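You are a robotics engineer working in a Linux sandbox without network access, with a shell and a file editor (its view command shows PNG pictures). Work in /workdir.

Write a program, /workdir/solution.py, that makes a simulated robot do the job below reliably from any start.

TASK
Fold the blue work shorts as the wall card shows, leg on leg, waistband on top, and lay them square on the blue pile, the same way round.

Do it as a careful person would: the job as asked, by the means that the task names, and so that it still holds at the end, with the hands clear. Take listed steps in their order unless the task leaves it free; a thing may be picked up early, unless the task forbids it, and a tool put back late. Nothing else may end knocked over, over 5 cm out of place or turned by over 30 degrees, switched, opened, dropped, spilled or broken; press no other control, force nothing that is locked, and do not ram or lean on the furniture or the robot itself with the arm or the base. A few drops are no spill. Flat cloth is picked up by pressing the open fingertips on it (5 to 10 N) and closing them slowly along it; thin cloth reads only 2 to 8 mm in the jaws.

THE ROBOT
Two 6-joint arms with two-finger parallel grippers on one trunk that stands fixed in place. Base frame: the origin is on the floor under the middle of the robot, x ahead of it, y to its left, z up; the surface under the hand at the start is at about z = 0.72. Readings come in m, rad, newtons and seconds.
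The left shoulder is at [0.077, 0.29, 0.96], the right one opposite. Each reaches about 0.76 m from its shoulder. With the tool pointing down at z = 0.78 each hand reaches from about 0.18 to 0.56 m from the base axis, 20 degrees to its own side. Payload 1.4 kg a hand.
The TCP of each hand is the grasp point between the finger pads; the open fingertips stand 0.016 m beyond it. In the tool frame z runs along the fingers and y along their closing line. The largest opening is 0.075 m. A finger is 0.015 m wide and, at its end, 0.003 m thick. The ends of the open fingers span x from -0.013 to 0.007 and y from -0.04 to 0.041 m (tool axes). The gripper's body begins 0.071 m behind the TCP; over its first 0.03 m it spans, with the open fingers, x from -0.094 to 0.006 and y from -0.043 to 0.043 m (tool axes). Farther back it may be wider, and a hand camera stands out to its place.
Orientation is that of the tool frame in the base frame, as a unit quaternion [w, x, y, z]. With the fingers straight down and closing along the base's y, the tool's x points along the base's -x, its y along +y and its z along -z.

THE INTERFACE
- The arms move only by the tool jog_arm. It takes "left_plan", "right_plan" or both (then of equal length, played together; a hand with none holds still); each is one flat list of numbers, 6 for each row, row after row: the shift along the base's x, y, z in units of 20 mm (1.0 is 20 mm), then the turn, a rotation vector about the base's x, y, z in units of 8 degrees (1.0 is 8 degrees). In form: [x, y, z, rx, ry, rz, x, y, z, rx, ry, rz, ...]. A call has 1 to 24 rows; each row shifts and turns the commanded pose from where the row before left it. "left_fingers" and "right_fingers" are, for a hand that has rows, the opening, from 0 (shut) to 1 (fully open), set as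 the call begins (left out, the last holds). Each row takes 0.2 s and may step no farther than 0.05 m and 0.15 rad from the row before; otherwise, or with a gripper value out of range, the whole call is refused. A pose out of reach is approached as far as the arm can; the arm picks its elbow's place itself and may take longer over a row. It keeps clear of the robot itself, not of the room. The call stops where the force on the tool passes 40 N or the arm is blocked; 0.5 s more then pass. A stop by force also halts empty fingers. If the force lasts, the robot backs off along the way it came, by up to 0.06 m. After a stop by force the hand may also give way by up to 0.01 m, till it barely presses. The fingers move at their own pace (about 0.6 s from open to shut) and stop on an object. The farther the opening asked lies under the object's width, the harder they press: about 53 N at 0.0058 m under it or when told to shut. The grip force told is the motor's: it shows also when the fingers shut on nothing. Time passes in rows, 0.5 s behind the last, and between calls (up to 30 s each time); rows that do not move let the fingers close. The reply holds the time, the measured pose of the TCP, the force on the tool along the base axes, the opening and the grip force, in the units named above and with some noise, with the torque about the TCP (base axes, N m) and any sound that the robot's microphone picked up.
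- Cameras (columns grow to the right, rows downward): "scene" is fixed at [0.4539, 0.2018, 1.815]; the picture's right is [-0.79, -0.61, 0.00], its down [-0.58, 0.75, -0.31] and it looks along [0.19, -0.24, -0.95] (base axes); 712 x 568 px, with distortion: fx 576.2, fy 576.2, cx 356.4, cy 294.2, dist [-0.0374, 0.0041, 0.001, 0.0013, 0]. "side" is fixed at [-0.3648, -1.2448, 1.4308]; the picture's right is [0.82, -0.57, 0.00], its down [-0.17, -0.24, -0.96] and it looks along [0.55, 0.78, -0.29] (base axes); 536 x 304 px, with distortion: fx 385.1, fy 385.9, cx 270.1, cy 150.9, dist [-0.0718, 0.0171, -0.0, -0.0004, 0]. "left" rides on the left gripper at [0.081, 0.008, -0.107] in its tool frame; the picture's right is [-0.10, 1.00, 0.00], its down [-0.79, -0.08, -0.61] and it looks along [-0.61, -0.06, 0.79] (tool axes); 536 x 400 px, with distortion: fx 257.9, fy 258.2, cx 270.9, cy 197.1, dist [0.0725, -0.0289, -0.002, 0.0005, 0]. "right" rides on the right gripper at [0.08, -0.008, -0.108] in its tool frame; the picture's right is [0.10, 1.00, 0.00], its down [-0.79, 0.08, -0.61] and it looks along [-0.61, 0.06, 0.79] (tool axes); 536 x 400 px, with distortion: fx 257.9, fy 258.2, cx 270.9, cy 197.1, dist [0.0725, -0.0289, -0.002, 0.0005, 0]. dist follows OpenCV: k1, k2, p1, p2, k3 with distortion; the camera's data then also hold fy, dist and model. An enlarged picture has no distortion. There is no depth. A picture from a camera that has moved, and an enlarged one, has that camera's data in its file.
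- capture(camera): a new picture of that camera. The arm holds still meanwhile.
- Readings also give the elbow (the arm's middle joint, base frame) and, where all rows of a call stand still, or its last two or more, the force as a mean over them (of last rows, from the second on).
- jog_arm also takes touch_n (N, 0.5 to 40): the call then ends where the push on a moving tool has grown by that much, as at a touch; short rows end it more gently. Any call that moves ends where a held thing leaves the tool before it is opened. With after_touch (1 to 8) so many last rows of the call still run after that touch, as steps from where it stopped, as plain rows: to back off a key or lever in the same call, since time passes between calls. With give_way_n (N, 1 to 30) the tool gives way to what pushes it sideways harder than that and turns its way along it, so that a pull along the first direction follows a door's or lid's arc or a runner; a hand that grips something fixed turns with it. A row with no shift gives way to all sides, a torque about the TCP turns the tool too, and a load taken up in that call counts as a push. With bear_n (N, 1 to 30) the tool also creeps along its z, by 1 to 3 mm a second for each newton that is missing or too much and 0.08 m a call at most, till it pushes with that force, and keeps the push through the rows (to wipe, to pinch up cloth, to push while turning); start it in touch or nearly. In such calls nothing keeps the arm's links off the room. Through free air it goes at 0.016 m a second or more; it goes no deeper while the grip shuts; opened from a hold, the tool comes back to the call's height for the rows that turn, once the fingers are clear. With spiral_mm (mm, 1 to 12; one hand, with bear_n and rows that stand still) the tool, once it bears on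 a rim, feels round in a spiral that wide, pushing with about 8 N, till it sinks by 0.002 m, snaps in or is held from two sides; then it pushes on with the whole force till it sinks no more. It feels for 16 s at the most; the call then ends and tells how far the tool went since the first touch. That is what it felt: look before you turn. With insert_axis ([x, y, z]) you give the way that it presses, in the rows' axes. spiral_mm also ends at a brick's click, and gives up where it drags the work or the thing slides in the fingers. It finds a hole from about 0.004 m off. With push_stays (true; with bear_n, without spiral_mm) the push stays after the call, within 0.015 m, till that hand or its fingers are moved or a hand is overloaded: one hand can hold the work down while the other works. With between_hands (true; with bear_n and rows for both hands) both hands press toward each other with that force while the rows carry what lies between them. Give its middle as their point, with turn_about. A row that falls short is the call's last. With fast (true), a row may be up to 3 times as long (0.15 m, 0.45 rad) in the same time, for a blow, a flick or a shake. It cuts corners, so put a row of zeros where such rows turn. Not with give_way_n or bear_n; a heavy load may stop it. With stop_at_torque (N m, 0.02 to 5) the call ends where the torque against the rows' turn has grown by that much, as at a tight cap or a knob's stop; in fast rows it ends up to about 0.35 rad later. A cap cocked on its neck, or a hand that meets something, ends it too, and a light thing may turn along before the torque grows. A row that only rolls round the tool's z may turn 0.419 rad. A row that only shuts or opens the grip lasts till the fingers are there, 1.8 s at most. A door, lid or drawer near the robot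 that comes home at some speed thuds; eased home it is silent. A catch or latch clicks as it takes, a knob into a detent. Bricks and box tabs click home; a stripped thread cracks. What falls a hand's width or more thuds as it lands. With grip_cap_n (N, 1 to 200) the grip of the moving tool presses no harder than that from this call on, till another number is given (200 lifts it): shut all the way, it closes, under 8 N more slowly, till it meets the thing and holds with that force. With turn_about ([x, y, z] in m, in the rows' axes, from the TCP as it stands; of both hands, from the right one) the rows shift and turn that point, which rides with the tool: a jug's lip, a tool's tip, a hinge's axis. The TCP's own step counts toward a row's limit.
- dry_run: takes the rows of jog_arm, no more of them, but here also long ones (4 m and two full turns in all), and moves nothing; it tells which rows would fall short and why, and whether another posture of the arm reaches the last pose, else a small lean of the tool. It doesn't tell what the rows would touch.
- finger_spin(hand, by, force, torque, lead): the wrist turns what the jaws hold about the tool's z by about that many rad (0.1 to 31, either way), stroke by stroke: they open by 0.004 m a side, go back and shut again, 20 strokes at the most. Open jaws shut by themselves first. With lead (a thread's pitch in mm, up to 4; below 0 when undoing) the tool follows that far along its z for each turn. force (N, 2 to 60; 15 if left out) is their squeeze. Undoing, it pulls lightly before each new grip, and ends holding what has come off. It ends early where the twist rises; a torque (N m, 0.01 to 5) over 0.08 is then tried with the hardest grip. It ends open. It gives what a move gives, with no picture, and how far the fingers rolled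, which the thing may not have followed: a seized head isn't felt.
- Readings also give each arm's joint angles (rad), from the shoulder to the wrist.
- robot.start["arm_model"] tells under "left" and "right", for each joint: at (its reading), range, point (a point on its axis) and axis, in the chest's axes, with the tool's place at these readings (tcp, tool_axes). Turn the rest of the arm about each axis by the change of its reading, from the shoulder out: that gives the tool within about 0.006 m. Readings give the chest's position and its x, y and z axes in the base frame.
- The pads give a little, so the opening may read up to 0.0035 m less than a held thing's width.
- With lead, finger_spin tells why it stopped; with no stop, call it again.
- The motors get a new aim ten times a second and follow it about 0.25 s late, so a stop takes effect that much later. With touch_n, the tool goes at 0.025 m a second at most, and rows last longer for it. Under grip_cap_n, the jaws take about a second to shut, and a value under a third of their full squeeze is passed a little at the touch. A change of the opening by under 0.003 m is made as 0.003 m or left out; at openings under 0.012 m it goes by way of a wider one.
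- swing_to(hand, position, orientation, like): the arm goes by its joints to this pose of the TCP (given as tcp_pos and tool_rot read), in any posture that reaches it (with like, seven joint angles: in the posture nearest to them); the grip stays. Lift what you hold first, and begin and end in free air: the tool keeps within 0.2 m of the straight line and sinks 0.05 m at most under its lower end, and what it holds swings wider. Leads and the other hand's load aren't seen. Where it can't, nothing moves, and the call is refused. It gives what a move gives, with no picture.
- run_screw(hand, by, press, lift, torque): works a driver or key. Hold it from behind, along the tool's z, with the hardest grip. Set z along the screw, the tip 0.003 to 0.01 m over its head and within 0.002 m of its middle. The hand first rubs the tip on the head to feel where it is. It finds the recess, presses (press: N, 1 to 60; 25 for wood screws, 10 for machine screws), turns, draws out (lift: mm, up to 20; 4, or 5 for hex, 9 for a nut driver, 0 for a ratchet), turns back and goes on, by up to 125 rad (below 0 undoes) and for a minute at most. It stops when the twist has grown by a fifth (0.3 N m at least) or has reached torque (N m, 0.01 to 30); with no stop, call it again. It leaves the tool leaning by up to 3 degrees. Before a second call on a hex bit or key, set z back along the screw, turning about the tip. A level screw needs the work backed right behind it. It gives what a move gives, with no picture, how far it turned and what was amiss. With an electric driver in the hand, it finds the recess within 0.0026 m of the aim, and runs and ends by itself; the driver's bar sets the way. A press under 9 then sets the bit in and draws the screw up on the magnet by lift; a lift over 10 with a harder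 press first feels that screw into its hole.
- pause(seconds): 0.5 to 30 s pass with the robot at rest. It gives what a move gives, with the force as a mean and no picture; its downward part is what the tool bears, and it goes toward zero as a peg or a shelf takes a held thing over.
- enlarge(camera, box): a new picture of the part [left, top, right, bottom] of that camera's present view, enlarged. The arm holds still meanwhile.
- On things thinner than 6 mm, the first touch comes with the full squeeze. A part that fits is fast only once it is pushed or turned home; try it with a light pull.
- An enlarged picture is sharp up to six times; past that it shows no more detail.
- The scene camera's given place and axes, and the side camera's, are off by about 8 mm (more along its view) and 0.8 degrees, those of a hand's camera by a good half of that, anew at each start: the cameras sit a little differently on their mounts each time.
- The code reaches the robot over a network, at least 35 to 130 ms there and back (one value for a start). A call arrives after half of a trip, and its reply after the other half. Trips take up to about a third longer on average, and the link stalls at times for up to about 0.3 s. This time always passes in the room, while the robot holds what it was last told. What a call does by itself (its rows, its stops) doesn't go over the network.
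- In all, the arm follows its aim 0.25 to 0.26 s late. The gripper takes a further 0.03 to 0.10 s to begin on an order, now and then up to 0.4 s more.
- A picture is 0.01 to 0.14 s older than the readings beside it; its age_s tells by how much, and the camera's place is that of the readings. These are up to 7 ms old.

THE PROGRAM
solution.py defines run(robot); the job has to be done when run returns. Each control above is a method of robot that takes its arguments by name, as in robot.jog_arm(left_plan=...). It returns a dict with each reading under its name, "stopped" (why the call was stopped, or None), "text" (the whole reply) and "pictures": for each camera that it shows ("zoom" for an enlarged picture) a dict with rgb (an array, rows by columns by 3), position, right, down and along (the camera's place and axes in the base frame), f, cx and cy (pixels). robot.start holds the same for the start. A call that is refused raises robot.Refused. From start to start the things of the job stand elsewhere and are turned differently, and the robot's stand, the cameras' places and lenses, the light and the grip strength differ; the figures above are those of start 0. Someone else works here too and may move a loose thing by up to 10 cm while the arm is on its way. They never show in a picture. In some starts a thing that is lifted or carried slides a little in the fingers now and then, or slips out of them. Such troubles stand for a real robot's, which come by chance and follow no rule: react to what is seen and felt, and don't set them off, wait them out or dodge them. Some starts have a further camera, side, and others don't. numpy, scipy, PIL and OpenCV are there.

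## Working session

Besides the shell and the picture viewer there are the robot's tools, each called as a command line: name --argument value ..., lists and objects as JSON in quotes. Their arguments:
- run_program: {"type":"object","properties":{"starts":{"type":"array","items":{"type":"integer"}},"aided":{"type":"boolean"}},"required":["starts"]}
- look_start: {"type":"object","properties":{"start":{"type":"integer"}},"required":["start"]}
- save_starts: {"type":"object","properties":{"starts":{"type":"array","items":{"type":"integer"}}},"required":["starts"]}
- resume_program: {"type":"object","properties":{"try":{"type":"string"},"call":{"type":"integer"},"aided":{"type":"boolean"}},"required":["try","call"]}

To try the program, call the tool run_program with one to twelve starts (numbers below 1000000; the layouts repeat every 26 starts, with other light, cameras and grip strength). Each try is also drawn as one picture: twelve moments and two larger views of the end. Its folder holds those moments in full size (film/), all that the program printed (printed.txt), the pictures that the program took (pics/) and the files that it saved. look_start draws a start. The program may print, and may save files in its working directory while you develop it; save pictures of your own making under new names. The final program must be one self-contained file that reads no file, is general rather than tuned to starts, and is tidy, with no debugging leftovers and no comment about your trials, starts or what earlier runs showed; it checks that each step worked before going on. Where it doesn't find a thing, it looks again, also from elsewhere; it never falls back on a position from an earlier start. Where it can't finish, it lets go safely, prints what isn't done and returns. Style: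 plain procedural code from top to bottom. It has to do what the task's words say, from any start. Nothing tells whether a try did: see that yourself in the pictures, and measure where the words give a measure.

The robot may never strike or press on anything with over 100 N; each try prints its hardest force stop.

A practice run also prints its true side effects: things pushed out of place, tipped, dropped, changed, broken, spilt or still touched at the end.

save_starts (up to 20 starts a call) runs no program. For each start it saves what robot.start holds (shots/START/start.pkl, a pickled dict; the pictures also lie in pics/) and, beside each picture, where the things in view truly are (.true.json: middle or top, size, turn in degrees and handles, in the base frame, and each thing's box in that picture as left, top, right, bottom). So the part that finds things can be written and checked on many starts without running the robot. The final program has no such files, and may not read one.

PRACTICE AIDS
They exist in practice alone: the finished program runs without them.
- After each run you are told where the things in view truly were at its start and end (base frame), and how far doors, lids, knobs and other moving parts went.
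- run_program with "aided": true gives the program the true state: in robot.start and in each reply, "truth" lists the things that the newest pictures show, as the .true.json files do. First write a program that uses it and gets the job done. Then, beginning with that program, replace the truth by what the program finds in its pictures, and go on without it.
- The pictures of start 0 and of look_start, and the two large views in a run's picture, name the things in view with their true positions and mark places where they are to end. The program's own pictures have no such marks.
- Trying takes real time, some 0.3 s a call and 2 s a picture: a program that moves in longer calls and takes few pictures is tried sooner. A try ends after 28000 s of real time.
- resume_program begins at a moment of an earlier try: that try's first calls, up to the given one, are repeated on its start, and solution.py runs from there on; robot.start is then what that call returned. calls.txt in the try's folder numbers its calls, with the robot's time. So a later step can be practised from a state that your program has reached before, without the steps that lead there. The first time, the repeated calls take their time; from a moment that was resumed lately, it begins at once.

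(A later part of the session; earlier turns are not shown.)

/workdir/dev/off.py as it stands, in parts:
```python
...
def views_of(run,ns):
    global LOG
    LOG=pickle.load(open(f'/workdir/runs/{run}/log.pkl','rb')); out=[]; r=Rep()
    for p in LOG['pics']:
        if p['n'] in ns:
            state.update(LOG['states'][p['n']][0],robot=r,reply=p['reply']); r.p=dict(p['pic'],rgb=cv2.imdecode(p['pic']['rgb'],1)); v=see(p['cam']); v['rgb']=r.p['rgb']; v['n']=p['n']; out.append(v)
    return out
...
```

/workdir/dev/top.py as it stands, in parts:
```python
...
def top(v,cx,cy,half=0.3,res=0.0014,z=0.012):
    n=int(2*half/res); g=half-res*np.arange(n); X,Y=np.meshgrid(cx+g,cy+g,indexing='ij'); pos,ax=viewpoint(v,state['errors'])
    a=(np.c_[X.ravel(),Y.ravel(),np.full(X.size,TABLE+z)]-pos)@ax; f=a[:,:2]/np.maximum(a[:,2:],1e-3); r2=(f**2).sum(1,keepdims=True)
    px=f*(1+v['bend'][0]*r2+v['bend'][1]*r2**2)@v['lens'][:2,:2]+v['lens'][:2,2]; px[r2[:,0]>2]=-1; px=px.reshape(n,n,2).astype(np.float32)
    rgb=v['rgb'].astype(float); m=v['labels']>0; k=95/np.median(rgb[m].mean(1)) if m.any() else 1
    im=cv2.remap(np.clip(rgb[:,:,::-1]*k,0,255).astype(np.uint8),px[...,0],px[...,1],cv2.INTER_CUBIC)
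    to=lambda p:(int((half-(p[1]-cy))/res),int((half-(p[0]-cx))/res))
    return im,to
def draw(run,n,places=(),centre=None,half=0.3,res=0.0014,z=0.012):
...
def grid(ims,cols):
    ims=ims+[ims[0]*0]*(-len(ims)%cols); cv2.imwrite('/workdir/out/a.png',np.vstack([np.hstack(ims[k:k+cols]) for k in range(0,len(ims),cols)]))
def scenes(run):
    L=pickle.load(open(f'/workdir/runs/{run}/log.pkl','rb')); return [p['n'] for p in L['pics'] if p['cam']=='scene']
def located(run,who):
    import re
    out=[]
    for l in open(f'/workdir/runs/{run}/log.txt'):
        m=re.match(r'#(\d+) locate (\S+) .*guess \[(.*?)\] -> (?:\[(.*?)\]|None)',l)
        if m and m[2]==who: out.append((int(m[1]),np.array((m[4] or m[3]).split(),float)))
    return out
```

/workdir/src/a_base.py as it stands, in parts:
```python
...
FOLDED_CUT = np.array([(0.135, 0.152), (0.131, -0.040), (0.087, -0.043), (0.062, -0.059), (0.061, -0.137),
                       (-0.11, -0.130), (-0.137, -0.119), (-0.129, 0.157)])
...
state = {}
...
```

run_program --starts '[0,4,5,7,15,19,3,11,12,16,1,2]' --aided true

```text
start 0: the program ran to its end; ended at 156 s after 123 calls; force stops 0; side effects: none; picture: runs/029_start0/film.png
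truly, at the start (base frame, m): blue work shorts middle [0.415, -0.03, 0.723], its own corners (two of the hem, then the upper outer ends) [[0.185, 0.293, 0.727], [0.169, -0.341, 0.727], [0.651, -0.234, 0.727], [0.661, 0.158, 0.731]], the middle of its top edge [0.657, -0.036, 0.722], 100% lying open
truly, at the end (base frame, m): blue work shorts middle [0.386, 0.553, 0.761], its own corners (two of the hem, then the upper outer ends) [[0.444, 0.374, 0.755], [0.484, 0.385, 0.758], [0.551, 0.513, 0.756], [0.543, 0.525, 0.77]], the middle of its top edge [0.521, 0.706, 0.759], 32% lying open; folded blue work shorts middle [0.408, 0.53, 0.744], turned -83.0 degrees; folded blue work shorts middle [0.39, 0.53, 0.728], turned -86.0 degrees; door lever middle [-0.061, 0.766, 1.021], turned to -0.0 degrees (shut 0.0, open 40.0)
truly, parts that move: door lever turns from 0 (shut) to 40 (open) degrees: -0 at the start, -0 to -0 on the way, -0 at the end
shorts err [-1.474 -1.005  0.225] pile err in frame [-2.104  1.705 -0.361]

start 4: the program ran to its end; ended at 171 s after 124 calls; force stops 0; side effects: none; picture: runs/029_start4/film.png
truly, at the start (base frame, m): blue work shorts middle [0.503, 0.071, 0.723], its own corners (two of the hem, then the upper outer ends) [[0.268, 0.39, 0.727], [0.262, -0.244, 0.726], [0.743, -0.13, 0.727], [0.746, 0.263, 0.731]], the middle of its top edge [0.745, 0.069, 0.722], 100% lying open; folded blue work shorts middle [0.471, 0.628, 0.744], turned -86.0 degrees; folded blue work shorts middle [0.452, 0.627, 0.728], turned -89.0 degrees
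truly, at the end (base frame, m): blue work shorts middle [0.46, 0.656, 0.761], its own corners (two of the hem, then the upper outer ends) [[0.447, 0.448, 0.738], [0.612, 0.585, 0.721], [0.618, 0.613, 0.748], [0.549, 0.537, 0.763]], the middle of its top edge [0.603, 0.727, 0.778], 36% lying open; folded blue work shorts middle [0.471, 0.628, 0.744], turned -86.0 degrees; folded blue work shorts middle [0.452, 0.627, 0.728], turned -89.0 degrees; door lever middle [-0.011, 0.866, 1.021], turned to -0.0 degrees (shut 0.0, open 40.0)
truly, parts that move: door lever turns from 0 (shut) to 40 (open) degrees: -0 at the start, -0 to -0 on the way, -0 at the end
shorts err [0.581 2.709 0.295] pile err in frame [-3.814  1.145 -0.476]

start 5: the program ran to its end; ended at 178 s after 127 calls; force stops 0; side effects: none; picture: runs/029_start5/film.png
truly, at the start (base frame, m): blue work shorts middle [0.548, 0.026, 0.723], its own corners (two of the hem, then the upper outer ends) [[0.315, 0.346, 0.727], [0.306, -0.288, 0.727], [0.787, -0.176, 0.727], [0.792, 0.217, 0.731]], the middle of its top edge [0.79, 0.022, 0.722], 100% lying open
truly, at the end (base frame, m): blue work shorts middle [0.485, 0.563, 0.759], its own corners (two of the hem, then the upper outer ends) [[0.415, 0.378, 0.721], [0.595, 0.491, 0.722], [0.664, 0.533, 0.721], [0.523, 0.42, 0.764]], the middle of its top edge [0.505, 0.471, 0.776], 39% lying open; folded blue work shorts middle [0.484, 0.569, 0.744], turned -93.0 degrees; folded blue work shorts middle [0.464, 0.572, 0.728], turned -96.0 degrees; door lever middle [0.039, 0.816, 1.021], turned to -0.0 degrees (shut 0.0, open 40.0)
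truly, parts that move: door lever turns from 0 (shut) to 40 (open) degrees: -0 at the start, -0 to -0 on the way, -0 at the end
shorts err [-4.836 -1.983  0.394] pile err in frame [-0.305  5.602 -0.786]

start 7: the program ran to its end; ended at 191 s after 139 calls; force stops 0; side effects: none; picture: runs/029_start7/film.png
truly, at the start (base frame, m): blue work shorts middle [0.461, 0.01, 0.723], its own corners (two of the hem, then the upper outer ends) [[0.231, 0.332, 0.726], [0.216, -0.302, 0.726], [0.698, -0.194, 0.727], [0.706, 0.199, 0.731]], the middle of its top edge [0.703, 0.004, 0.722], 100% lying open
truly, at the end (base frame, m): blue work shorts middle [0.423, 0.599, 0.759], its own corners (two of the hem, then the upper outer ends) [[0.354, 0.396, 0.746], [0.553, 0.559, 0.722], [0.621, 0.607, 0.721], [0.457, 0.442, 0.765]], the middle of its top edge [0.473, 0.512, 0.788], 39% lying open; folded blue work shorts middle [0.422, 0.562, 0.744], turned -96.0 degrees; folded blue work shorts middle [0.403, 0.57, 0.728], turned -99.0 degrees; door lever middle [-0.011, 0.816, 1.021], turned to -0.0 degrees (shut 0.0, open 40.0)
truly, parts that move: door lever turns from 0 (shut) to 40 (open) degrees: -0 at the start, -0 to -0 on the way, -0 at the end
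shorts err [-2.804  1.742 -0.301] pile err in frame [-0.64   1.921  0.044]
# 112 fold_in_half True ["right hand out of reach, approached as far as the arm can: row 21 (row 21: the arm would meet the robot's body; short by 0.017 m and 0.017 rad)"]

start 15: the program ran to its end; ended at 166 s after 124 calls; force stops 0; side effects: none; picture: runs/029_start15/film.png
truly, at the start (base frame, m): blue work shorts middle [0.507, -0.14, 0.723], its own corners (two of the hem, then the upper outer ends) [[0.258, 0.168, 0.726], [0.28, -0.465, 0.726], [0.755, -0.33, 0.727], [0.741, 0.062, 0.731]], the middle of its top edge [0.749, -0.132, 0.722], 100% lying open; folded blue work shorts middle [0.392, 0.414, 0.744], turned -89.0 degrees; folded blue work shorts middle [0.372, 0.411, 0.728], turned -92.0 degrees
truly, at the end (base frame, m): blue work shorts middle [0.372, 0.442, 0.761], its own corners (two of the hem, then the upper outer ends) [[0.426, 0.268, 0.765], [0.453, 0.285, 0.76], [0.531, 0.388, 0.755], [0.525, 0.384, 0.766]], the middle of its top edge [0.526, 0.576, 0.769], 32% lying open; folded blue work shorts middle [0.392, 0.414, 0.744], turned -89.0 degrees; folded blue work shorts middle [0.372, 0.411, 0.728], turned -92.0 degrees; door lever middle [-0.011, 0.666, 1.021], turned to -0.0 degrees (shut 0.0, open 40.0)
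truly, parts that move: door lever turns from 0 (shut) to 40 (open) degrees: -0 at the start, -0 to -0 on the way, -0 at the end
shorts err [-0.373 -0.198  0.211] pile err in frame [-1.432  3.053  0.373]

start 19: the program ran to its end; ended at 164 s after 125 calls; force stops 0; side effects: none; picture: runs/029_start19/film.png
truly, at the start (base frame, m): blue work shorts middle [0.434, 0.077, 0.723], its own corners (two of the hem, then the upper outer ends) [[0.202, 0.398, 0.726], [0.191, -0.236, 0.726], [0.672, -0.126, 0.727], [0.679, 0.267, 0.731]], the middle of its top edge [0.676, 0.073, 0.722], 100% lying open; folded blue work shorts middle [0.406, 0.598, 0.744], turned -85.0 degrees; folded blue work shorts middle [0.387, 0.597, 0.728], turned -87.0 degrees
truly, at the end (base frame, m): blue work shorts middle [0.398, 0.634, 0.761], its own corners (two of the hem, then the upper outer ends) [[0.384, 0.423, 0.753], [0.534, 0.564, 0.721], [0.551, 0.592, 0.744], [0.496, 0.528, 0.769]], the middle of its top edge [0.54, 0.711, 0.781], 35% lying open; folded blue work shorts middle [0.406, 0.598, 0.744], turned -85.0 degrees; folded blue work shorts middle [0.387, 0.597, 0.728], turned -87.0 degrees
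truly, parts that move: door lever turns from 0 (shut) to 40 (open) degrees: -0 at the start, -0 to -0 on the way, -0 at the end
shorts err [ 2.586 -0.295  0.02 ] pile err in frame [ 0.186 -0.382  0.197]

start 3: the program ran to its end; ended at 189 s after 140 calls; force stops 0; side effects: none; picture: runs/029_start3/film.png
truly, at the start (base frame, m): blue work shorts middle [0.477, 0.014, 0.723], its own corners (two of the hem, then the upper outer ends) [[0.225, 0.32, 0.726], [0.254, -0.314, 0.726], [0.727, -0.173, 0.727], [0.709, 0.219, 0.731]], the middle of its top edge [0.719, 0.025, 0.722], 100% lying open; folded blue work shorts middle [0.489, 0.534, 0.744], turned -99.0 degrees; 22 mm equal elbow middle [0.554, -0.496, 1.048], turned -106.0 degrees
truly, at the end (base frame, m): blue work shorts middle [0.486, 0.558, 0.758], its own corners (two of the hem, then the upper outer ends) [[0.384, 0.365, 0.723], [0.627, 0.502, 0.721], [0.703, 0.584, 0.721], [0.482, 0.391, 0.766]], the middle of its top edge [0.598, 0.516, 0.765], 38% lying open; folded blue work shorts middle [0.489, 0.534, 0.744], turned -99.0 degrees; folded blue work shorts middle [0.473, 0.544, 0.728], turned -102.0 degrees; door lever middle [-0.011, 0.816, 1.021], turned to -0.0 degrees (shut 0.0, open 40.0)
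truly, parts that move: door lever turns from 0 (shut) to 40 (open) degrees: -0 at the start, -0 to -0 on the way, -0 at the end
shorts err [ 0.897 -0.983  0.034] pile err in frame [-1.443  1.961 -0.414]
# 113 fold_in_half True ["right hand out of reach, approached as far as the arm can: row 21 (row 21: the arm would meet the robot's body; short by 0.009 m and 0.017 rad)"]

start 11: the program ran to its end; ended at 128 s after 89 calls; force stops 0; side effects: none; picture: runs/029_start11/film.png
truly, at the start (base frame, m): blue work shorts middle [0.421, 0.045, 0.723], its own corners (two of the hem, then the upper outer ends) [[0.183, 0.362, 0.726], [0.183, -0.272, 0.726], [0.662, -0.154, 0.727], [0.662, 0.239, 0.731]], the middle of its top edge [0.663, 0.045, 0.722], 100% lying open; folded blue work shorts middle [0.394, 0.563, 0.744], turned -82.0 degrees; folded blue work shorts middle [0.376, 0.564, 0.728], turned -84.0 degrees
truly, at the end (base frame, m): blue work shorts middle [0.581, 0.036, 0.73], its own corners (two of the hem, then the upper outer ends) [[0.632, -0.202, 0.731], [0.632, -0.212, 0.722], [0.759, 0.127, 0.722], [0.758, 0.139, 0.738]], the middle of its top edge [0.612, 0.251, 0.731], 40% lying open; 22 mm equal elbow middle [0.574, -0.492, 1.048], turned -161.0 degrees; 22 mm equal elbow middle [0.525, -0.555, 1.048], turned -12.0 degrees; parts bin middle [0.57, -0.52, 1.093], turned -90.0 degrees
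truly, parts that move: door lever turns from 0 (shut) to 40 (open) degrees: -0 at the start, -0 to -0 on the way, -0 at the end
shorts err [ 0.392  3.312 -0.058] pile err in frame [-1.167 -7.341  0.601]
Traceback (most recent call last):
  File "solution.py", line 837, in run
    elif 'entry' in globals(): begin(robot); entry()
                                             ~~~~~^^
  File "solution.py", line 850, in entry
    _run(state['robot'])
    ~~~~^^^^^^^^^^^^^^^^
  File "solution.py", line 748, in run
    strip = turn_strip(strip)
  File "solution.py", line 663, in turn_strip
    raise Trouble('the folded shorts were lost from sight in the turn')
<run_path>.Trouble: the folded shorts were lost from sight in the turn

start 12: the program ran to its end; ended at 166 s after 125 calls; force stops 0; side effects: none; picture: runs/029_start12/film.png
truly, at the start (base frame, m): blue work shorts middle [0.421, -0.055, 0.723], its own corners (two of the hem, then the upper outer ends) [[0.183, 0.262, 0.726], [0.183, -0.372, 0.726], [0.662, -0.254, 0.727], [0.662, 0.139, 0.731]], the middle of its top edge [0.663, -0.055, 0.722], 100% lying open; folded blue work shorts middle [0.412, 0.443, 0.744], turned -100.0 degrees; folded blue work shorts middle [0.397, 0.454, 0.728], turned -103.0 degrees
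truly, at the end (base frame, m): blue work shorts middle [0.409, 0.48, 0.761], its own corners (two of the hem, then the upper outer ends) [[0.434, 0.3, 0.754], [0.458, 0.302, 0.759], [0.556, 0.391, 0.755], [0.554, 0.413, 0.774]], the middle of its top edge [0.58, 0.587, 0.755], 32% lying open; folded blue work shorts middle [0.412, 0.443, 0.744], turned -100.0 degrees; folded blue work shorts middle [0.397, 0.454, 0.728], turned -103.0 degrees
truly, parts that move: door lever turns from 0 (shut) to 40 (open) degrees: -0 at the start, -0 to -0 on the way, -0 at the end
shorts err [ 2.051  0.896 -0.115] pile err in frame [-0.541  0.773  0.053]
# 98 fold_in_half True ["right hand out of reach, approached as far as the arm can: row 21 (row 21: the arm would meet the robot's body; short by 0.017 m and 0.017 rad)"]

start 16: the program ran to its end; ended at 164 s after 127 calls; force stops 0; side effects: none; picture: runs/029_start16/film.png
truly, at the start (base frame, m): blue work shorts middle [0.455, 0.017, 0.723], its own corners (two of the hem, then the upper outer ends) [[0.207, 0.326, 0.727], [0.228, -0.308, 0.726], [0.703, -0.173, 0.727], [0.69, 0.219, 0.731]], the middle of its top edge [0.697, 0.025, 0.722], 100% lying open; folded blue work shorts middle [0.36, 0.553, 0.744], turned -87.0 degrees; folded blue work shorts middle [0.341, 0.552, 0.728], turned -90.0 degrees
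truly, at the end (base frame, m): blue work shorts middle [0.357, 0.561, 0.761], its own corners (two of the hem, then the upper outer ends) [[0.408, 0.379, 0.75], [0.433, 0.393, 0.755], [0.514, 0.512, 0.75], [0.503, 0.499, 0.763]], the middle of its top edge [0.508, 0.689, 0.775], 32% lying open; folded blue work shorts middle [0.36, 0.553, 0.744], turned -87.0 degrees; folded blue work shorts middle [0.341, 0.552, 0.728], turned -90.0 degrees
truly, parts that move: door lever turns from 0 (shut) to 40 (open) degrees: -0 at the start, -0 to -0 on the way, -0 at the end
shorts err [-6.504 -1.991  0.354] pile err in frame [ 1.428  7.6   -0.7  ]

start 1: the program ran to its end; ended at 195 s after 139 calls; force stops 0; side effects: none; picture: runs/029_start1/film.png
truly, at the start (base frame, m): blue work shorts middle [0.457, -0.032, 0.723], its own corners (two of the hem, then the upper outer ends) [[0.203, 0.272, 0.727], [0.236, -0.361, 0.726], [0.708, -0.218, 0.727], [0.688, 0.174, 0.731]], the middle of its top edge [0.699, -0.02, 0.722], 100% lying open
truly, at the end (base frame, m): blue work shorts middle [0.461, 0.52, 0.757], its own corners (two of the hem, then the upper outer ends) [[0.418, 0.311, 0.726], [0.605, 0.454, 0.721], [0.66, 0.549, 0.727], [0.493, 0.363, 0.763]], the middle of its top edge [0.589, 0.532, 0.765], 40% lying open; folded blue work shorts middle [0.486, 0.506, 0.744], turned -86.0 degrees; folded blue work shorts middle [0.467, 0.505, 0.728], turned -89.0 degrees; door lever middle [-0.011, 0.766, 1.021], turned to -0.0 degrees (shut 0.0, open 40.0)
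truly, parts that move: door lever turns from 0 (shut) to 40 (open) degrees: -0 at the start, -0 to -0 on the way, -0 at the end
shorts err [-2.597 -1.443  0.229] pile err in frame [-1.912  2.061 -0.446]
# 70 hover True ["right hand out of reach, approached as far as the arm can: row 11 (row 11: the arm would meet the robot's body; short by 0.01 m and 0.0 rad)"]

start 2: the program ran to its end; ended at 172 s after 124 calls; force stops 0; side effects: none; picture: runs/029_start2/film.png
truly, at the start (base frame, m): blue work shorts middle [0.459, -0.123, 0.723], its own corners (two of the hem, then the upper outer ends) [[0.221, 0.194, 0.726], [0.222, -0.441, 0.726], [0.701, -0.321, 0.727], [0.7, 0.072, 0.731]], the middle of its top edge [0.701, -0.123, 0.722], 100% lying open
truly, at the end (base frame, m): blue work shorts middle [0.399, 0.458, 0.76], its own corners (two of the hem, then the upper outer ends) [[0.432, 0.275, 0.74], [0.447, 0.279, 0.756], [0.561, 0.41, 0.755], [0.552, 0.398, 0.764]], the middle of its top edge [0.553, 0.592, 0.772], 32% lying open; folded blue work shorts middle [0.419, 0.443, 0.744], turned -89.0 degrees; folded blue work shorts middle [0.4, 0.44, 0.728], turned -91.0 degrees; door lever middle [-0.011, 0.666, 1.021], turned to -0.0 degrees (shut 0.0, open 40.0)
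truly, parts that move: door lever turns from 0 (shut) to 40 (open) degrees: -0 at the start, -0 to -0 on the way, -0 at the end
shorts err [ 0.491 -1.254  0.271] pile err in frame [-8.065  7.129  0.608]
# 47 slide False []
```

```bash
cd /workdir; cat > dev/fin.py <<'E'
exec(open('/workdir/dev/top.py').read())
import re
ims=[]
for d in sorted(glob.glob(f'/workdir/runs/{sys.argv[1]}_*'),key=lambda s:int(s.split('start')[1])):
    r=d.split('/')[-1]; T=open(d+'/log.txt').read().split('\n')
    lay=[l for l in T if 'LAYERS' in l]; w=[l.split('w=')[1] for l in T if re.match(r'#\d+ pinch',l)]
    print(r.split('start')[1],*[l for l in T if 'VARIANT' in l],'w',[round(float(x)*1e3,1) for x in w if float(x)<0.02],'headings',[l.split('heading ')[1].split()[0] for l in lay])
    for l in lay[:1]+lay[-1:]: print('    ',l.split('LAYERS')[1])
    n=scenes(r)[-1]; views_of(r,[n]); c=state['pile'][:2]
    if '-s' not in sys.argv and lay: n+=1
    ims.append(draw(r,n,[(FOLDED_CUT,state['pile'])],centre=c if lay else (0.5,0),half=0.24 if lay else 0.48,res=0.0016 if lay else 0.0032,z=0.045 if lay else 0.01))
grid(ims,6)
E
python3 dev/fin.py 029
```

```text
0 VARIANT [1, 0.008] w [3.0, 1.9, 7.8, 7.3] headings ['-19.2', '-47.3', '-32.2', '-13.9', '1.9', '1.7']
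      hitch [ -40. -351.] B-B' [-44.  18.] A-A' [-7. 12.] B' [  51. -152.] edges [ -29. -518.   53. -485.] heading -19.2 top 0.787
      hitch [-166.  -69.] B-B' [-41.  -5.] A-A' [-6. 13.] B' [  53. -151.] edges [-7. -3.  3.  1.] heading 1.7 top 0.786
1 VARIANT [0.55, 0.008] w [2.9, 2.2, 8.3, 2.3] headings ['-49.0', '-98.8', '-85.6', '-37.1', '36.4']
      hitch [ -92. -349.] B-B' [ 109. -184.] A-A' [  61. -207.] B' [ 63. -97.] edges [ -66. -497.   50. -405.] heading -49.0 top 0.776
      hitch [-112.  136.] B-B' [-235.   10.] A-A' [-248.  -34.] B' [ 62. -44.] edges [-97. -34.  40.  -7.] heading 36.4 top 0.791
2 VARIANT [0.75, 0.015] w [2.8, 2.9, 7.4, 8.4] headings ['-23.7', '-51.6', '-37.9', '-21.0', '-4.4', '-4.2']
      hitch [ -38. -353.] B-B' [-15.  15.] A-A' [ -7. -12.] B' [  41. -161.] edges [ -26. -506.   65. -480.] heading -23.7 top 0.778
      hitch [-162.  -86.] B-B' [-15.  -5.] A-A' [ -8. -12.] B' [  43. -160.] edges [ -7. -17.  10.  -9.] heading -4.2 top 0.782
3 VARIANT [0.55, 0.008] w [3.5, 2.9, 3.5, 1.9] headings ['-102.6', '-142.2', '-133.8', '-80.4', '95.2', '95.9']
      hitch [ -33. -352.] B-B' [281.   6.] A-A' [207. -45.] B' [  95. -101.] edges [  -4. -503.  124. -465.] heading -102.6 top 0.777
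      hitch [-220. -121.] B-B' [-152.  234.] A-A' [-206.  209.] B' [76.  5.] edges [-91. -30.  66.  -3.] heading 95.9 top 0.782
4 VARIANT [0.75, 0.008] w [2.9, 2.4, 6.6, 3.3] headings ['-42.0', '-90.5', '-71.0', '-43.8', '11.7', '11.7']
      hitch [ -84. -378.] B-B' [  80. -173.] A-A' [ -12. -113.] B' [ 44. -72.] edges [ -53. -527.   26. -516.] heading -42.0 top 0.787
      hitch [-236.  -72.] B-B' [-195.  -89.] A-A' [-87. -55.] B' [ 95. -63.] edges [-47. -21.  16.   3.] heading 11.7 top 0.783
5 VARIANT [0.55, 0.008] w [2.8, 2.2, 5.0, 2.7] headings ['140.7', '147.9', '155.2', '111.3', '111.3']
      hitch [  47. -125.] B-B' [133. 189.] A-A' [170. 149.] B' [166. -60.] edges [ -44. -252.   90. -317.] heading 140.7 top 0.811
      hitch [-218.  -99.] B-B' [-54. 206.] A-A' [-65. 168.] B' [100. -13.] edges [-70. -50.  43.  15.] heading 111.3 top 0.791
7 VARIANT [0.75, 0.015] w [4.7, 2.3, 3.5, 3.5] headings ['178.5', '128.9', '129.0']
      hitch [-17.  66.] B-B' [167. 246.] A-A' [217. 158.] B' [158. -75.] edges [-34. -82. 137.  -9.] heading 178.5 top 0.81
      hitch [-165. -104.] B-B' [-28. 256.] A-A' [-49. 227.] B' [107. -12.] edges [-66. -15.  55.  78.] heading 129.0 top 0.793
11 VARIANT [0.75, 0.015] w [4.2, 2.0] headings []
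12 VARIANT [1, 0.008] w [2.9, 2.2, 7.5, 6.2] headings ['-21.5', '-38.8', '-28.7', '-13.7', '1.6', '1.6']
      hitch [  27. -341.] B-B' [-23.  17.] A-A' [-7. 24.] B' [  53. -143.] edges [  51. -497.  127. -474.] heading -21.5 top 0.787
      hitch [-148. -113.] B-B' [-23.  -5.] A-A' [-5. 21.] B' [  55. -142.] edges [ 8. 21. 12. 15.] heading 1.6 top 0.78
15 VARIANT [1, 0.008] w [2.9, 2.2, 8.3, 9.3] headings ['-20.2', '-45.6', '-31.4', '-16.2', '-0.7', '-0.6']
      hitch [ -16. -354.] B-B' [-39.  -4.] A-A' [-7. -4.] B' [  56. -139.] edges [   6. -492.   85. -480.] heading -20.2 top 0.785
      hitch [-144.  -86.] B-B' [-27. -17.] A-A' [-6. -4.] B' [  57. -139.] edges [ 0.  9.  1. -1.] heading -0.6 top 0.793
16 VARIANT [0.75, 0.008] w [3.8, 2.3, 3.4, 7.2] headings ['-21.8', '-39.4', '-31.0', '-17.1', '-1.4', '-1.3']
      hitch [  15. -353.] B-B' [-29.   7.] A-A' [ -9. -13.] B' [  54. -145.] edges [  36. -516.  121. -489.] heading -21.8 top 0.772
      hitch [-106.  -81.] B-B' [-25. -14.] A-A' [-11. -13.] B' [  55. -146.] edges [  8. -25.  14. -19.] heading -1.3 top 0.782
19 VARIANT [0.75, 0.008] w [4.1, 2.0, 7.5, 3.1] headings ['-39.1', '-77.5', '-63.0', '-42.4', '4.6', '4.6']
      hitch [ -36. -352.] B-B' [  35. -173.] A-A' [-23. -91.] B' [ 47. -70.] edges [ -10. -485.   79. -483.] heading -39.1 top 0.783
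      hitch [-176.  -74.] B-B' [-172. -113.] A-A' [-65. -54.] B' [ 92. -65.] edges [-44. -13.  17.  14.] heading 4.6 top 0.783
```

View /workdir/out/a.png

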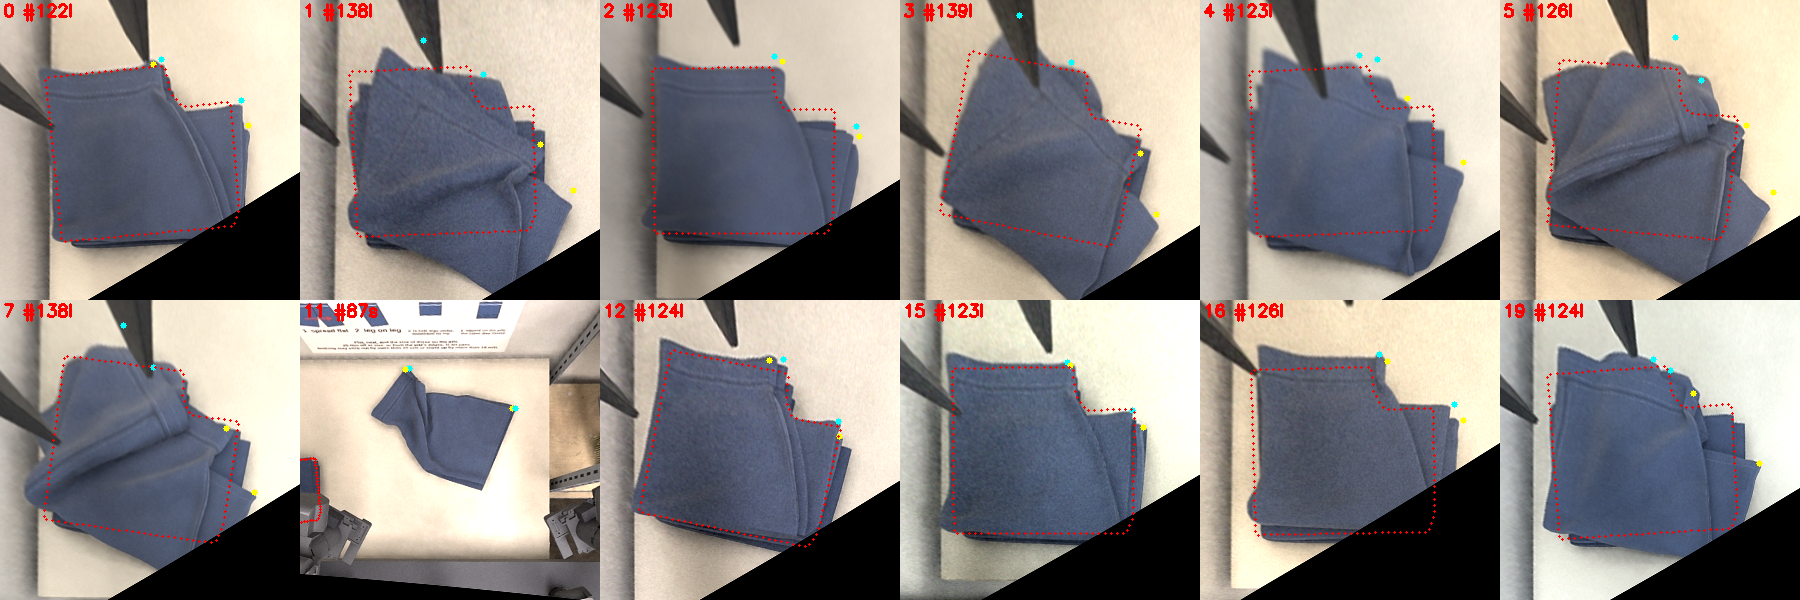

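```bash
cd /workdir && for s in 11 7 3 1 0 12; do echo "== $s"; grep -B0 -A0 "locate turn_strip\|locate find_strip\| slide " runs/029_start$s/log.txt | awk -F'[# ]' '$2>70' | cut -c1-165 | head -8; done; python3 - <<'E'
exec(open('/workdir/dev/top.py').read())
ims=[]
for s in (11,7,3,1,0,12):
    r=f'029_start{s}'; n=located(r,'find_strip')[0][0]; ims.append(draw(r,n-2,centre=(0.48,0.03),half=0.36,res=0.0024))
for s in (11,7,3,1,0,12):
    r=f'029_start{s}'; n=located(r,'turn_strip')[0][0]; ims.append(draw(r,n-2,centre=(0.48,0.03),half=0.36,res=0.0024))
grid(ims,6)
E
```

```text
== 11
#81 locate find_strip ['s', 'l', 'r'] guess [ 0.372 -0.166 98.335] -> [ 0.369 -0.162 97.658] agree 0.73 differ 0.01 doubt [0.036 0.022 0.103] n 377
#84 slide        t=122.5 l p=[0.607 0.109 0.735] e=[ 8. 15. 21.] r=[ 2. -2.  2.] z=[ 0.27 -0.25 -0.93] F=[-9.3, 5.5, 4.2] w=0.0
#84 slide        t=122.5 r p=[0.284 0.024 0.733] e=[10.  3. 19.] r=[-2. -1.  0.] z=[ 0.02  0.17 -0.98] F=[-0.2, -2.1, 1.8] w=0.0
#85 slide        t=123.7 l p=[0.599 0.098 0.785] e=[0. 4. 1.] r=[1. 0. 1.] z=[ 0.28 -0.3  -0.91] F=[8.6, -2.9, -0.5] w=0.0
#85 slide        t=123.7 r p=[0.282 0.022 0.798] e=[ 8.  1. 14.] r=[-2. -1.  0.] z=[ 0.01  0.17 -0.99] F=[0.1, -1.8, -3.3] w=0.0
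#89 locate turn_strip ['s', 'l', 'r'] guess [  0.261   0.239 -12.   ] -> None agree 0.24 differ 0.58 doubt [0.155 0.106 0.546] n 100
== 7
#94 locate find_strip ['s', 'l', 'r'] guess [ 0.354 -0.215 95.781] -> [ 0.356 -0.214 96.181] agree 0.83 differ 0.00 doubt [0.021 0.041 0.078] n 568
#96 slide        t=145.1 l p=[0.606 0.101 0.729] e=[ 7.  6. 15.] r=[ 1. -2.  1.] z=[ 0.27 -0.27 -0.92] F=[-0.4, 1.3, 3.8] w=0.0
#96 slide        t=145.1 r p=[0.292 0.024 0.729] e=[17.  3. 15.] r=[ 2. -3. -0.] z=[ 0.05  0.23 -0.97] F=[-1.6, -5.0, 9.1] w=0.0
#97 slide        t=146.3 l p=[0.599 0.095 0.779] e=[ 1.  1. -5.] r=[1. 0. 0.] z=[ 0.28 -0.3  -0.91] F=[9.1, -3.5, -0.2] w=0.0
#97 slide        t=146.3 r p=[0.274 0.018 0.776] e=[ 0. -3. -8.] r=[-0. -0.  0.] z=[ 0.    0.2  -0.98] F=[1.0, 0.6, -1.1] w=0.0
#101 locate turn_strip ['s', 'l', 'r'] guess [  0.261   0.239 -12.   ] -> [  0.273   0.245 -10.64 ] agree 0.99 differ 0.01 doubt [0.037 0.047 0.158] n 559
#105 locate find_strip ['s', 'l', 'r'] guess [  0.273   0.245 -10.64 ] -> [ 0.264  0.242 -9.925] agree 0.80 differ 0.01 doubt [0.062 0.023 0.134] n 461
== 3
#95 locate find_strip ['s', 'l', 'r'] guess [ 0.354 -0.224 97.544] -> [ 0.358 -0.217 98.195] agree 0.79 differ 0.01 doubt [0.024 0.03  0.094] n 527
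#97 slide        t=142.6 l p=[0.607 0.103 0.73 ] e=[ 8.  9. 16.] r=[ 1. -2.  1.] z=[ 0.28 -0.27 -0.92] F=[-9.0, 5.5, 6.2] w=0.0
#97 slide        t=142.6 r p=[0.29  0.02  0.724] e=[16. -1. 10.] r=[-0. -3. -0.] z=[ 0.05  0.2  -0.98] F=[0.3, -5.5, 9.5] w=0.0
#98 slide        t=143.8 l p=[0.596 0.096 0.776] e=[-3.  1. -8.] r=[ 1. -0.  0.] z=[ 0.29 -0.3  -0.91] F=[-2.3, -0.5, -1.2] w=0.0
#98 slide        t=143.8 r p=[0.275 0.018 0.776] e=[ 1. -3. -8.] r=[-1. -1.  0.] z=[ 0.01  0.19 -0.98] F=[0.1, -1.4, -2.3] w=0.0
#102 locate turn_strip ['s', 'l', 'r'] guess [  0.261   0.239 -12.   ] -> [  0.274   0.251 -11.741] agree 0.90 differ 0.00 doubt [0.038 0.042 0.146] n 557
#106 locate find_strip ['s', 'l', 'r'] guess [  0.274   0.251 -11.741] -> [  0.268   0.251 -10.982] agree 0.84 differ 0.01 doubt [0.057 0.031 0.183] n 556
== 1
#95 locate find_strip ['s', 'l', 'r'] guess [ 0.361 -0.253 97.176] -> [ 0.364 -0.25  97.318] agree 0.80 differ 0.00 doubt [0.024 0.047 0.099] n 561
#97 slide        t=145.2 l p=[0.607 0.101 0.728] e=[ 8.  6. 14.] r=[ 1. -1.  1.] z=[ 0.26 -0.27 -0.92] F=[7.8, -1.6, 3.5] w=0.0
#97 slide        t=145.2 r p=[0.29  0.022 0.725] e=[16.  1. 11.] r=[ 1. -2. -1.] z=[ 0.04  0.22 -0.97] F=[0.0, -3.7, 6.8] w=0.0
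#98 slide        t=146.4 l p=[0.6   0.096 0.78 ] e=[ 1.  2. -4.] r=[ 1. -0.  0.] z=[ 0.28 -0.3  -0.91] F=[9.5, -3.1, -0.7] w=0.0
#98 slide        t=146.4 r p=[0.276 0.016 0.776] e=[ 2. -5. -8.] r=[-0. -0. -0.] z=[ 0.01  0.2  -0.98] F=[0.4, -0.6, -1.5] w=0.0
#102 locate turn_strip ['s', 'l', 'r'] guess [  0.261   0.239 -12.   ] -> [ 0.263  0.223 -9.933] agree 0.86 differ 0.03 doubt [0.045 0.038 0.139] n 499
#106 locate find_strip ['s', 'l', 'r'] guess [ 0.263  0.223 -9.933] -> [  0.273   0.239 -12.388] agree 0.72 differ 0.01 doubt [0.056 0.03  0.181] n 432
== 0
#78 locate find_strip ['s', 'l', 'r'] guess [ 0.336 -0.238 96.   ] -> [ 0.336 -0.234 95.895] agree 0.92 differ 0.01 doubt [0.03  0.04  0.103] n 591
#80 slide        t=112.4 l p=[0.608 0.102 0.728] e=[ 9.  8. 14.] r=[ 1. -2.  2.] z=[ 0.27 -0.27 -0.92] F=[-9.9, 4.0, 5.2] w=0.0
#80 slide        t=112.4 r p=[0.292 0.024 0.726] e=[17.  3. 12.] r=[ 1. -3. -0.] z=[ 0.05  0.22 -0.97] F=[0.8, -4.5, 9.5] w=0.0
#81 slide        t=113.5 l p=[0.599 0.097 0.778] e=[ 0.  2. -6.] r=[ 1. -0.  1.] z=[ 0.28 -0.3  -0.91] F=[-1.0, 0.5, 0.3] w=0.0
#81 slide        t=113.5 r p=[0.278 0.018 0.775] e=[ 3. -3. -9.] r=[-0. -0.  1.] z=[ 0.    0.2  -0.98] F=[0.0, -0.3, -1.6] w=0.0
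#85 locate turn_strip ['s', 'l', 'r'] guess [  0.261   0.239 -12.   ] -> [  0.278   0.254 -12.417] agree 0.99 differ 0.01 doubt [0.036 0.037 0.129] n 576
#89 locate find_strip ['s', 'l', 'r'] guess [  0.278   0.254 -12.417] -> [  0.273   0.254 -12.387] agree 0.87 differ 0.00 doubt [0.054 0.02  0.109] n 558
== 12
#79 locate find_strip ['s', 'l', 'r'] guess [ 0.361 -0.249 98.241] -> [ 0.361 -0.241 97.565] agree 0.86 differ 0.03 doubt [0.028 0.032 0.107] n 576
#82 slide        t=120.3 l p=[0.609 0.101 0.734] e=[10.  7. 20.] r=[ 1. -2.  1.] z=[ 0.31 -0.3  -0.9 ] F=[5.9, -0.5, 3.4] w=0.0
#82 slide        t=120.3 r p=[0.289 0.021 0.729] e=[14. -0. 15.] r=[ 1. -2. -0.] z=[ 0.04  0.22 -0.98] F=[1.2, -3.5, 7.1] w=0.0
#83 slide        t=121.5 l p=[0.597 0.098 0.78 ] e=[-2.  3. -4.] r=[1. 1. 1.] z=[ 0.27 -0.3  -0.91] F=[-8.1, 2.8, 0.6] w=0.0
#83 slide        t=121.5 r p=[0.276 0.019 0.781] e=[ 2. -2. -3.] r=[-0. -0.  0.] z=[ 0.    0.2  -0.98] F=[-0.1, 0.5, -0.8] w=0.0
#87 locate turn_strip ['s', 'l', 'r'] guess [  0.261   0.239 -12.   ] -> [  0.273   0.244 -13.794] agree 0.95 differ 0.02 doubt [0.051 0.037 0.157] n 507
#91 locate find_strip ['s', 'l', 'r'] guess [  0.273   0.244 -13.794] -> [  0.264   0.237 -11.991] agree 0.75 differ 0.01 doubt [0.06  0.026 0.169] n 422
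```

View /workdir/out/a.png

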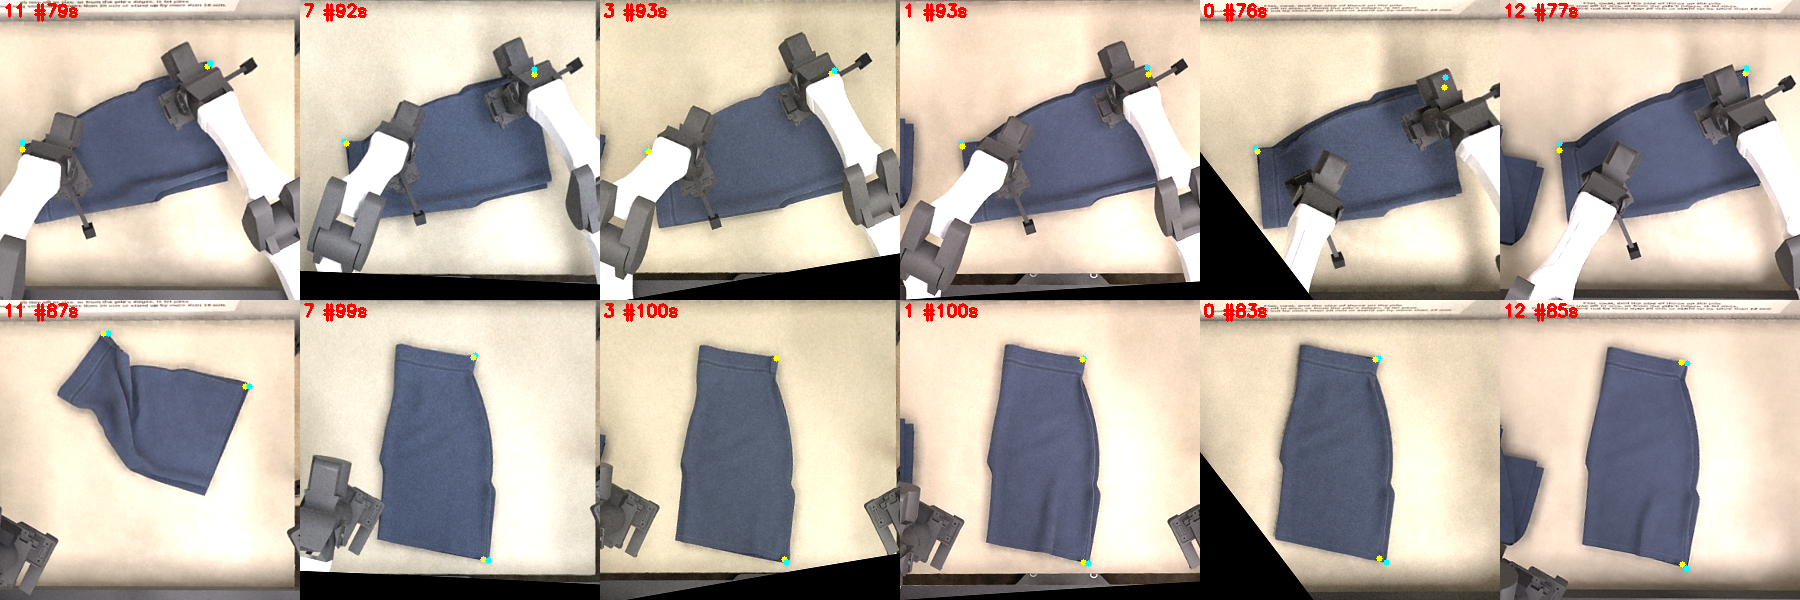

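```bash
cd /workdir && for s in 11 7 12 0 2; do echo "== $s"; n=$(grep "locate find_strip" runs/029_start$s/log.txt | head -1 | awk -F'[# ]' '{print $2}'); grep " hover \| press \| slide " runs/029_start$s/log.txt | awk -F'[# ]' -v n=$n '$2>=n-3 && $2<=n+3' | grep " r p" | cut -c1-150; done; grep "^#4[3-8] " runs/029_start2/log.txt | cut -c1-170; grep -c "locate bring_leg" runs/029*/log.txt; grep "TRUTH bring_leg\|locate bring" runs/029_start7/log.txt | cut -c1-150
```

```text
== 11
#78 hover        t=113.9 r p=[ 0.582 -0.068  0.782] e=[-8. -5. -8.] r=[-1.  2. -0.] z=[ 0.2   0.1  -0.97] F=[1.6, 0.4, -1.2] w=0.0
#82 press        t=116.6 r p=[ 0.598 -0.056  0.73 ] e=[11.  6. 16.] r=[ 1. -2.  0.] z=[ 0.27  0.13 -0.95] F=[-1.4, 0.4, 1.7] w=0.0
#83 press        t=117.4 r p=[ 0.597 -0.057  0.73 ] e=[ 9.  5. 16.] r=[ 1. -2.  0.] z=[ 0.27  0.13 -0.95] F=[-4.1, -3.0, 1.2] w=0.0
#84 slide        t=122.5 r p=[0.284 0.024 0.733] e=[10.  3. 19.] r=[-2. -1.  0.] z=[ 0.02  0.17 -0.98] F=[-0.2, -2.1, 1.8] w=0.0
== 7
#91 hover        t=137.7 r p=[ 0.576 -0.123  0.796] e=[ 0. -1.  6.] r=[ 0. -0. -0.] z=[ 0.15  0.06 -0.99] F=[-4.2, -1.7, 1.9] w=0.0
#95 press        t=140.3 r p=[ 0.577 -0.12   0.725] e=[-0. -0. 11.] r=[-0.  0. -0.] z=[ 0.09  0.03 -1.  ] F=[-3.6, -1.7, 5.7] w=0.0
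#96 slide        t=145.1 r p=[0.292 0.024 0.729] e=[17.  3. 15.] r=[ 2. -3. -0.] z=[ 0.05  0.23 -0.97] F=[-1.6, -5.0, 9.1] w=0.0
#97 slide        t=146.3 r p=[0.274 0.018 0.776] e=[ 0. -3. -8.] r=[-0. -0.  0.] z=[ 0.    0.2  -0.98] F=[1.0, 0.6, -1.1] w=0.0
== 12
#76 hover        t=111.5 r p=[ 0.578 -0.148  0.794] e=[-1. -1.  4.] r=[ 0.  0. -0.] z=[ 0.1   0.03 -0.99] F=[0.9, 0.2, 1.4] w=0.0
#80 press        t=114.1 r p=[ 0.582 -0.141  0.727] e=[ 3.  1. 13.] r=[-0. -1.  1.] z=[ 0.11  0.03 -0.99] F=[-9.4, -3.5, 6.3] w=0.0
#81 press        t=114.9 r p=[ 0.582 -0.141  0.728] e=[ 2.  1. 14.] r=[-0. -0.  0.] z=[ 0.11  0.03 -0.99] F=[-3.1, -1.4, 3.9] w=0.0
#82 slide        t=120.3 r p=[0.289 0.021 0.729] e=[14. -0. 15.] r=[ 1. -2. -0.] z=[ 0.04  0.22 -0.98] F=[1.2, -3.5, 7.1] w=0.0
== 0
#75 hover        t=105.3 r p=[ 0.557 -0.145  0.8  ] e=[-0. -0. 10.] r=[ 1.  0. -0.] z=[ 0.05  0.03 -1.  ] F=[-5.7, -1.0, 0.3] w=0.0
#79 press        t=107.6 r p=[ 0.559 -0.141  0.725] e=[ 2. -1. 11.] r=[-0.  0.  0.] z=[-0. -0. -1.] F=[0.5, 0.0, 4.9] w=0.0
#80 slide        t=112.4 r p=[0.292 0.024 0.726] e=[17.  3. 12.] r=[ 1. -3. -0.] z=[ 0.05  0.22 -0.97] F=[0.8, -4.5, 9.5] w=0.0
#81 slide        t=113.5 r p=[0.278 0.018 0.775] e=[ 3. -3. -9.] r=[-0. -0.  1.] z=[ 0.    0.2  -0.98] F=[0.0, -0.3, -1.6] w=0.0
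== 2
#75 hover        t=112.6 r p=[ 0.572 -0.233  0.8  ] e=[ 1.  1. 10.] r=[ 1. -1.  0.] z=[ 0.02  0.01 -1.  ] F=[6.2, 0.6, 0.8] w=0.0
#79 press        t=115.2 r p=[ 0.58  -0.228  0.727] e=[ 2. -2. 13.] r=[ 0.  0. -0.] z=[-0.  0. -1.] F=[-2.0, -0.5, 5.3] w=0.0
#80 press        t=116.1 r p=[ 0.58  -0.228  0.728] e=[ 2. -2. 14.] r=[ 0.  0. -0.] z=[-0.  0. -1.] F=[0.3, 0.6, 3.6] w=0.0
#81 slide        t=121.7 r p=[0.287 0.019 0.728] e=[13. -2. 14.] r=[ 1. -2. -0.] z=[ 0.04  0.22 -0.97] F=[-0.3, -4.8, 8.4] w=0.0
#44 TRUTH bring_leg [[0.166, -0.291, 0.695], [0.764, -0.313, 0.723], [0.675, 0.163, 0.726], [0.282, 0.181, 0.731]] top 0.739 centre [ 0.467 -0.064] open 0.99
#44 locate bring_leg ['s', 'l', 'r'] guess [ 0.449 -0.305 86.371] -> [ 0.457 -0.304 87.007] agree 1.00 differ 0.00 doubt [0.076 0.051 0.382] n 152
#45 hover        t=74.4 r p=[ 0.232 -0.243  0.796] e=[ 2. -0.  6.] r=[ 1. -1. -1.] z=[-0.09  0.01 -1.  ] F=[-0.6, 0.1, 2.6] w=0.0
#46 press        t=76.4 r p=[ 0.229 -0.243  0.722] e=[-0. -0.  9.] r=[-1.  0.  0.] z=[-0.11 -0.01 -0.99] F=[-1.2, 1.0, 21.4] w=0.0
#47 slide        t=78.0 r p=[ 0.303 -0.247  0.724] e=[-38. -14.  11.] r=[-4.  7. -1.] z=[-0.23 -0.06 -0.97] F=[-6.0, 0.1, 11.7] w=0.0
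#48 slide        t=79.2 r p=[ 0.336 -0.235  0.777] e=[ 33.  11. -17.] r=[ 3. -7.  1.] z=[-0.11 -0.02 -0.99] F=[0.3, -0.2, -1.0] w=0.0
runs/029_start0/log.txt:4
runs/029_start1/log.txt:6
runs/029_start11/log.txt:4
runs/029_start12/log.txt:4
runs/029_start15/log.txt:4
runs/029_start16/log.txt:4
runs/029_start19/log.txt:4
runs/029_start2/log.txt:4
runs/029_start3/log.txt:6
runs/029_start4/log.txt:4
runs/029_start5/log.txt:4
runs/029_start7/log.txt:6
#36 TRUTH bring_leg [[0.162, -0.057, 0.651], [0.781, -0.206, 0.723], [0.674, 0.275, 0.726], [0.28, 0.274, 0.73]] top 0.759 centre [0.469 0.055] open 0
#36 locate bring_leg ['s', 'l', 'r'] guess [ 0.458 -0.208 86.308] -> [ 0.47  -0.204 89.587] agree 1.00 differ 0.00 doubt [0.087 0.062 0.232] n 156
#36 locate bring_leg ['s', 'l', 'r'] guess [ 0.39  -0.186 64.587] -> [ 0.393 -0.187 65.867] agree 1.00 differ 0.00 doubt [0.066 0.046 0.353] n 190
#44 TRUTH bring_leg [[0.174, -0.198, 0.721], [0.781, -0.206, 0.723], [0.674, 0.275, 0.726], [0.28, 0.274, 0.73]] top 0.738 centre [0.475 0.036] open 0
#44 locate bring_leg ['s', 'l', 'r'] guess [ 0.47  -0.204 89.587] -> [ 0.475 -0.201 89.46 ] agree 1.00 differ 0.00 doubt [0.076 0.066 0.422] n 169
#52 TRUTH bring_leg [[0.218, -0.212, 0.722], [0.781, -0.206, 0.723], [0.674, 0.275, 0.726], [0.279, 0.273, 0.73]] top 0.743 centre [0.481 0.036] open 
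#52 locate bring_leg ['s', 'l', 'r'] guess [ 0.568 -0.166 97.46 ] -> [  0.53   -0.155 101.151] agree 1.00 differ 0.00 doubt [0.077 0.07  0.595] n 118
#60 TRUTH bring_leg [[0.22, -0.217, 0.722], [0.781, -0.206, 0.723], [0.673, 0.275, 0.726], [0.279, 0.27, 0.73]] top 0.741 centre [0.482 0.035] open 0.
#60 locate bring_leg ['s', 'l', 'r'] guess [  0.577  -0.117 109.151] -> [  0.533  -0.163 100.625] agree 1.00 differ 0.00 doubt [0.08  0.071 0.613] n 1
#68 TRUTH bring_leg [[0.224, -0.222, 0.722], [0.782, -0.206, 0.723], [0.673, 0.275, 0.726], [0.278, 0.265, 0.73]] top 0.739 centre [0.483 0.033] open 
#68 locate bring_leg ['s', 'l', 'r'] guess [  0.581  -0.125 108.625] -> [  0.537  -0.167 100.821] agree 1.00 differ 0.00 doubt [0.073 0.073 0.565] n 1
```

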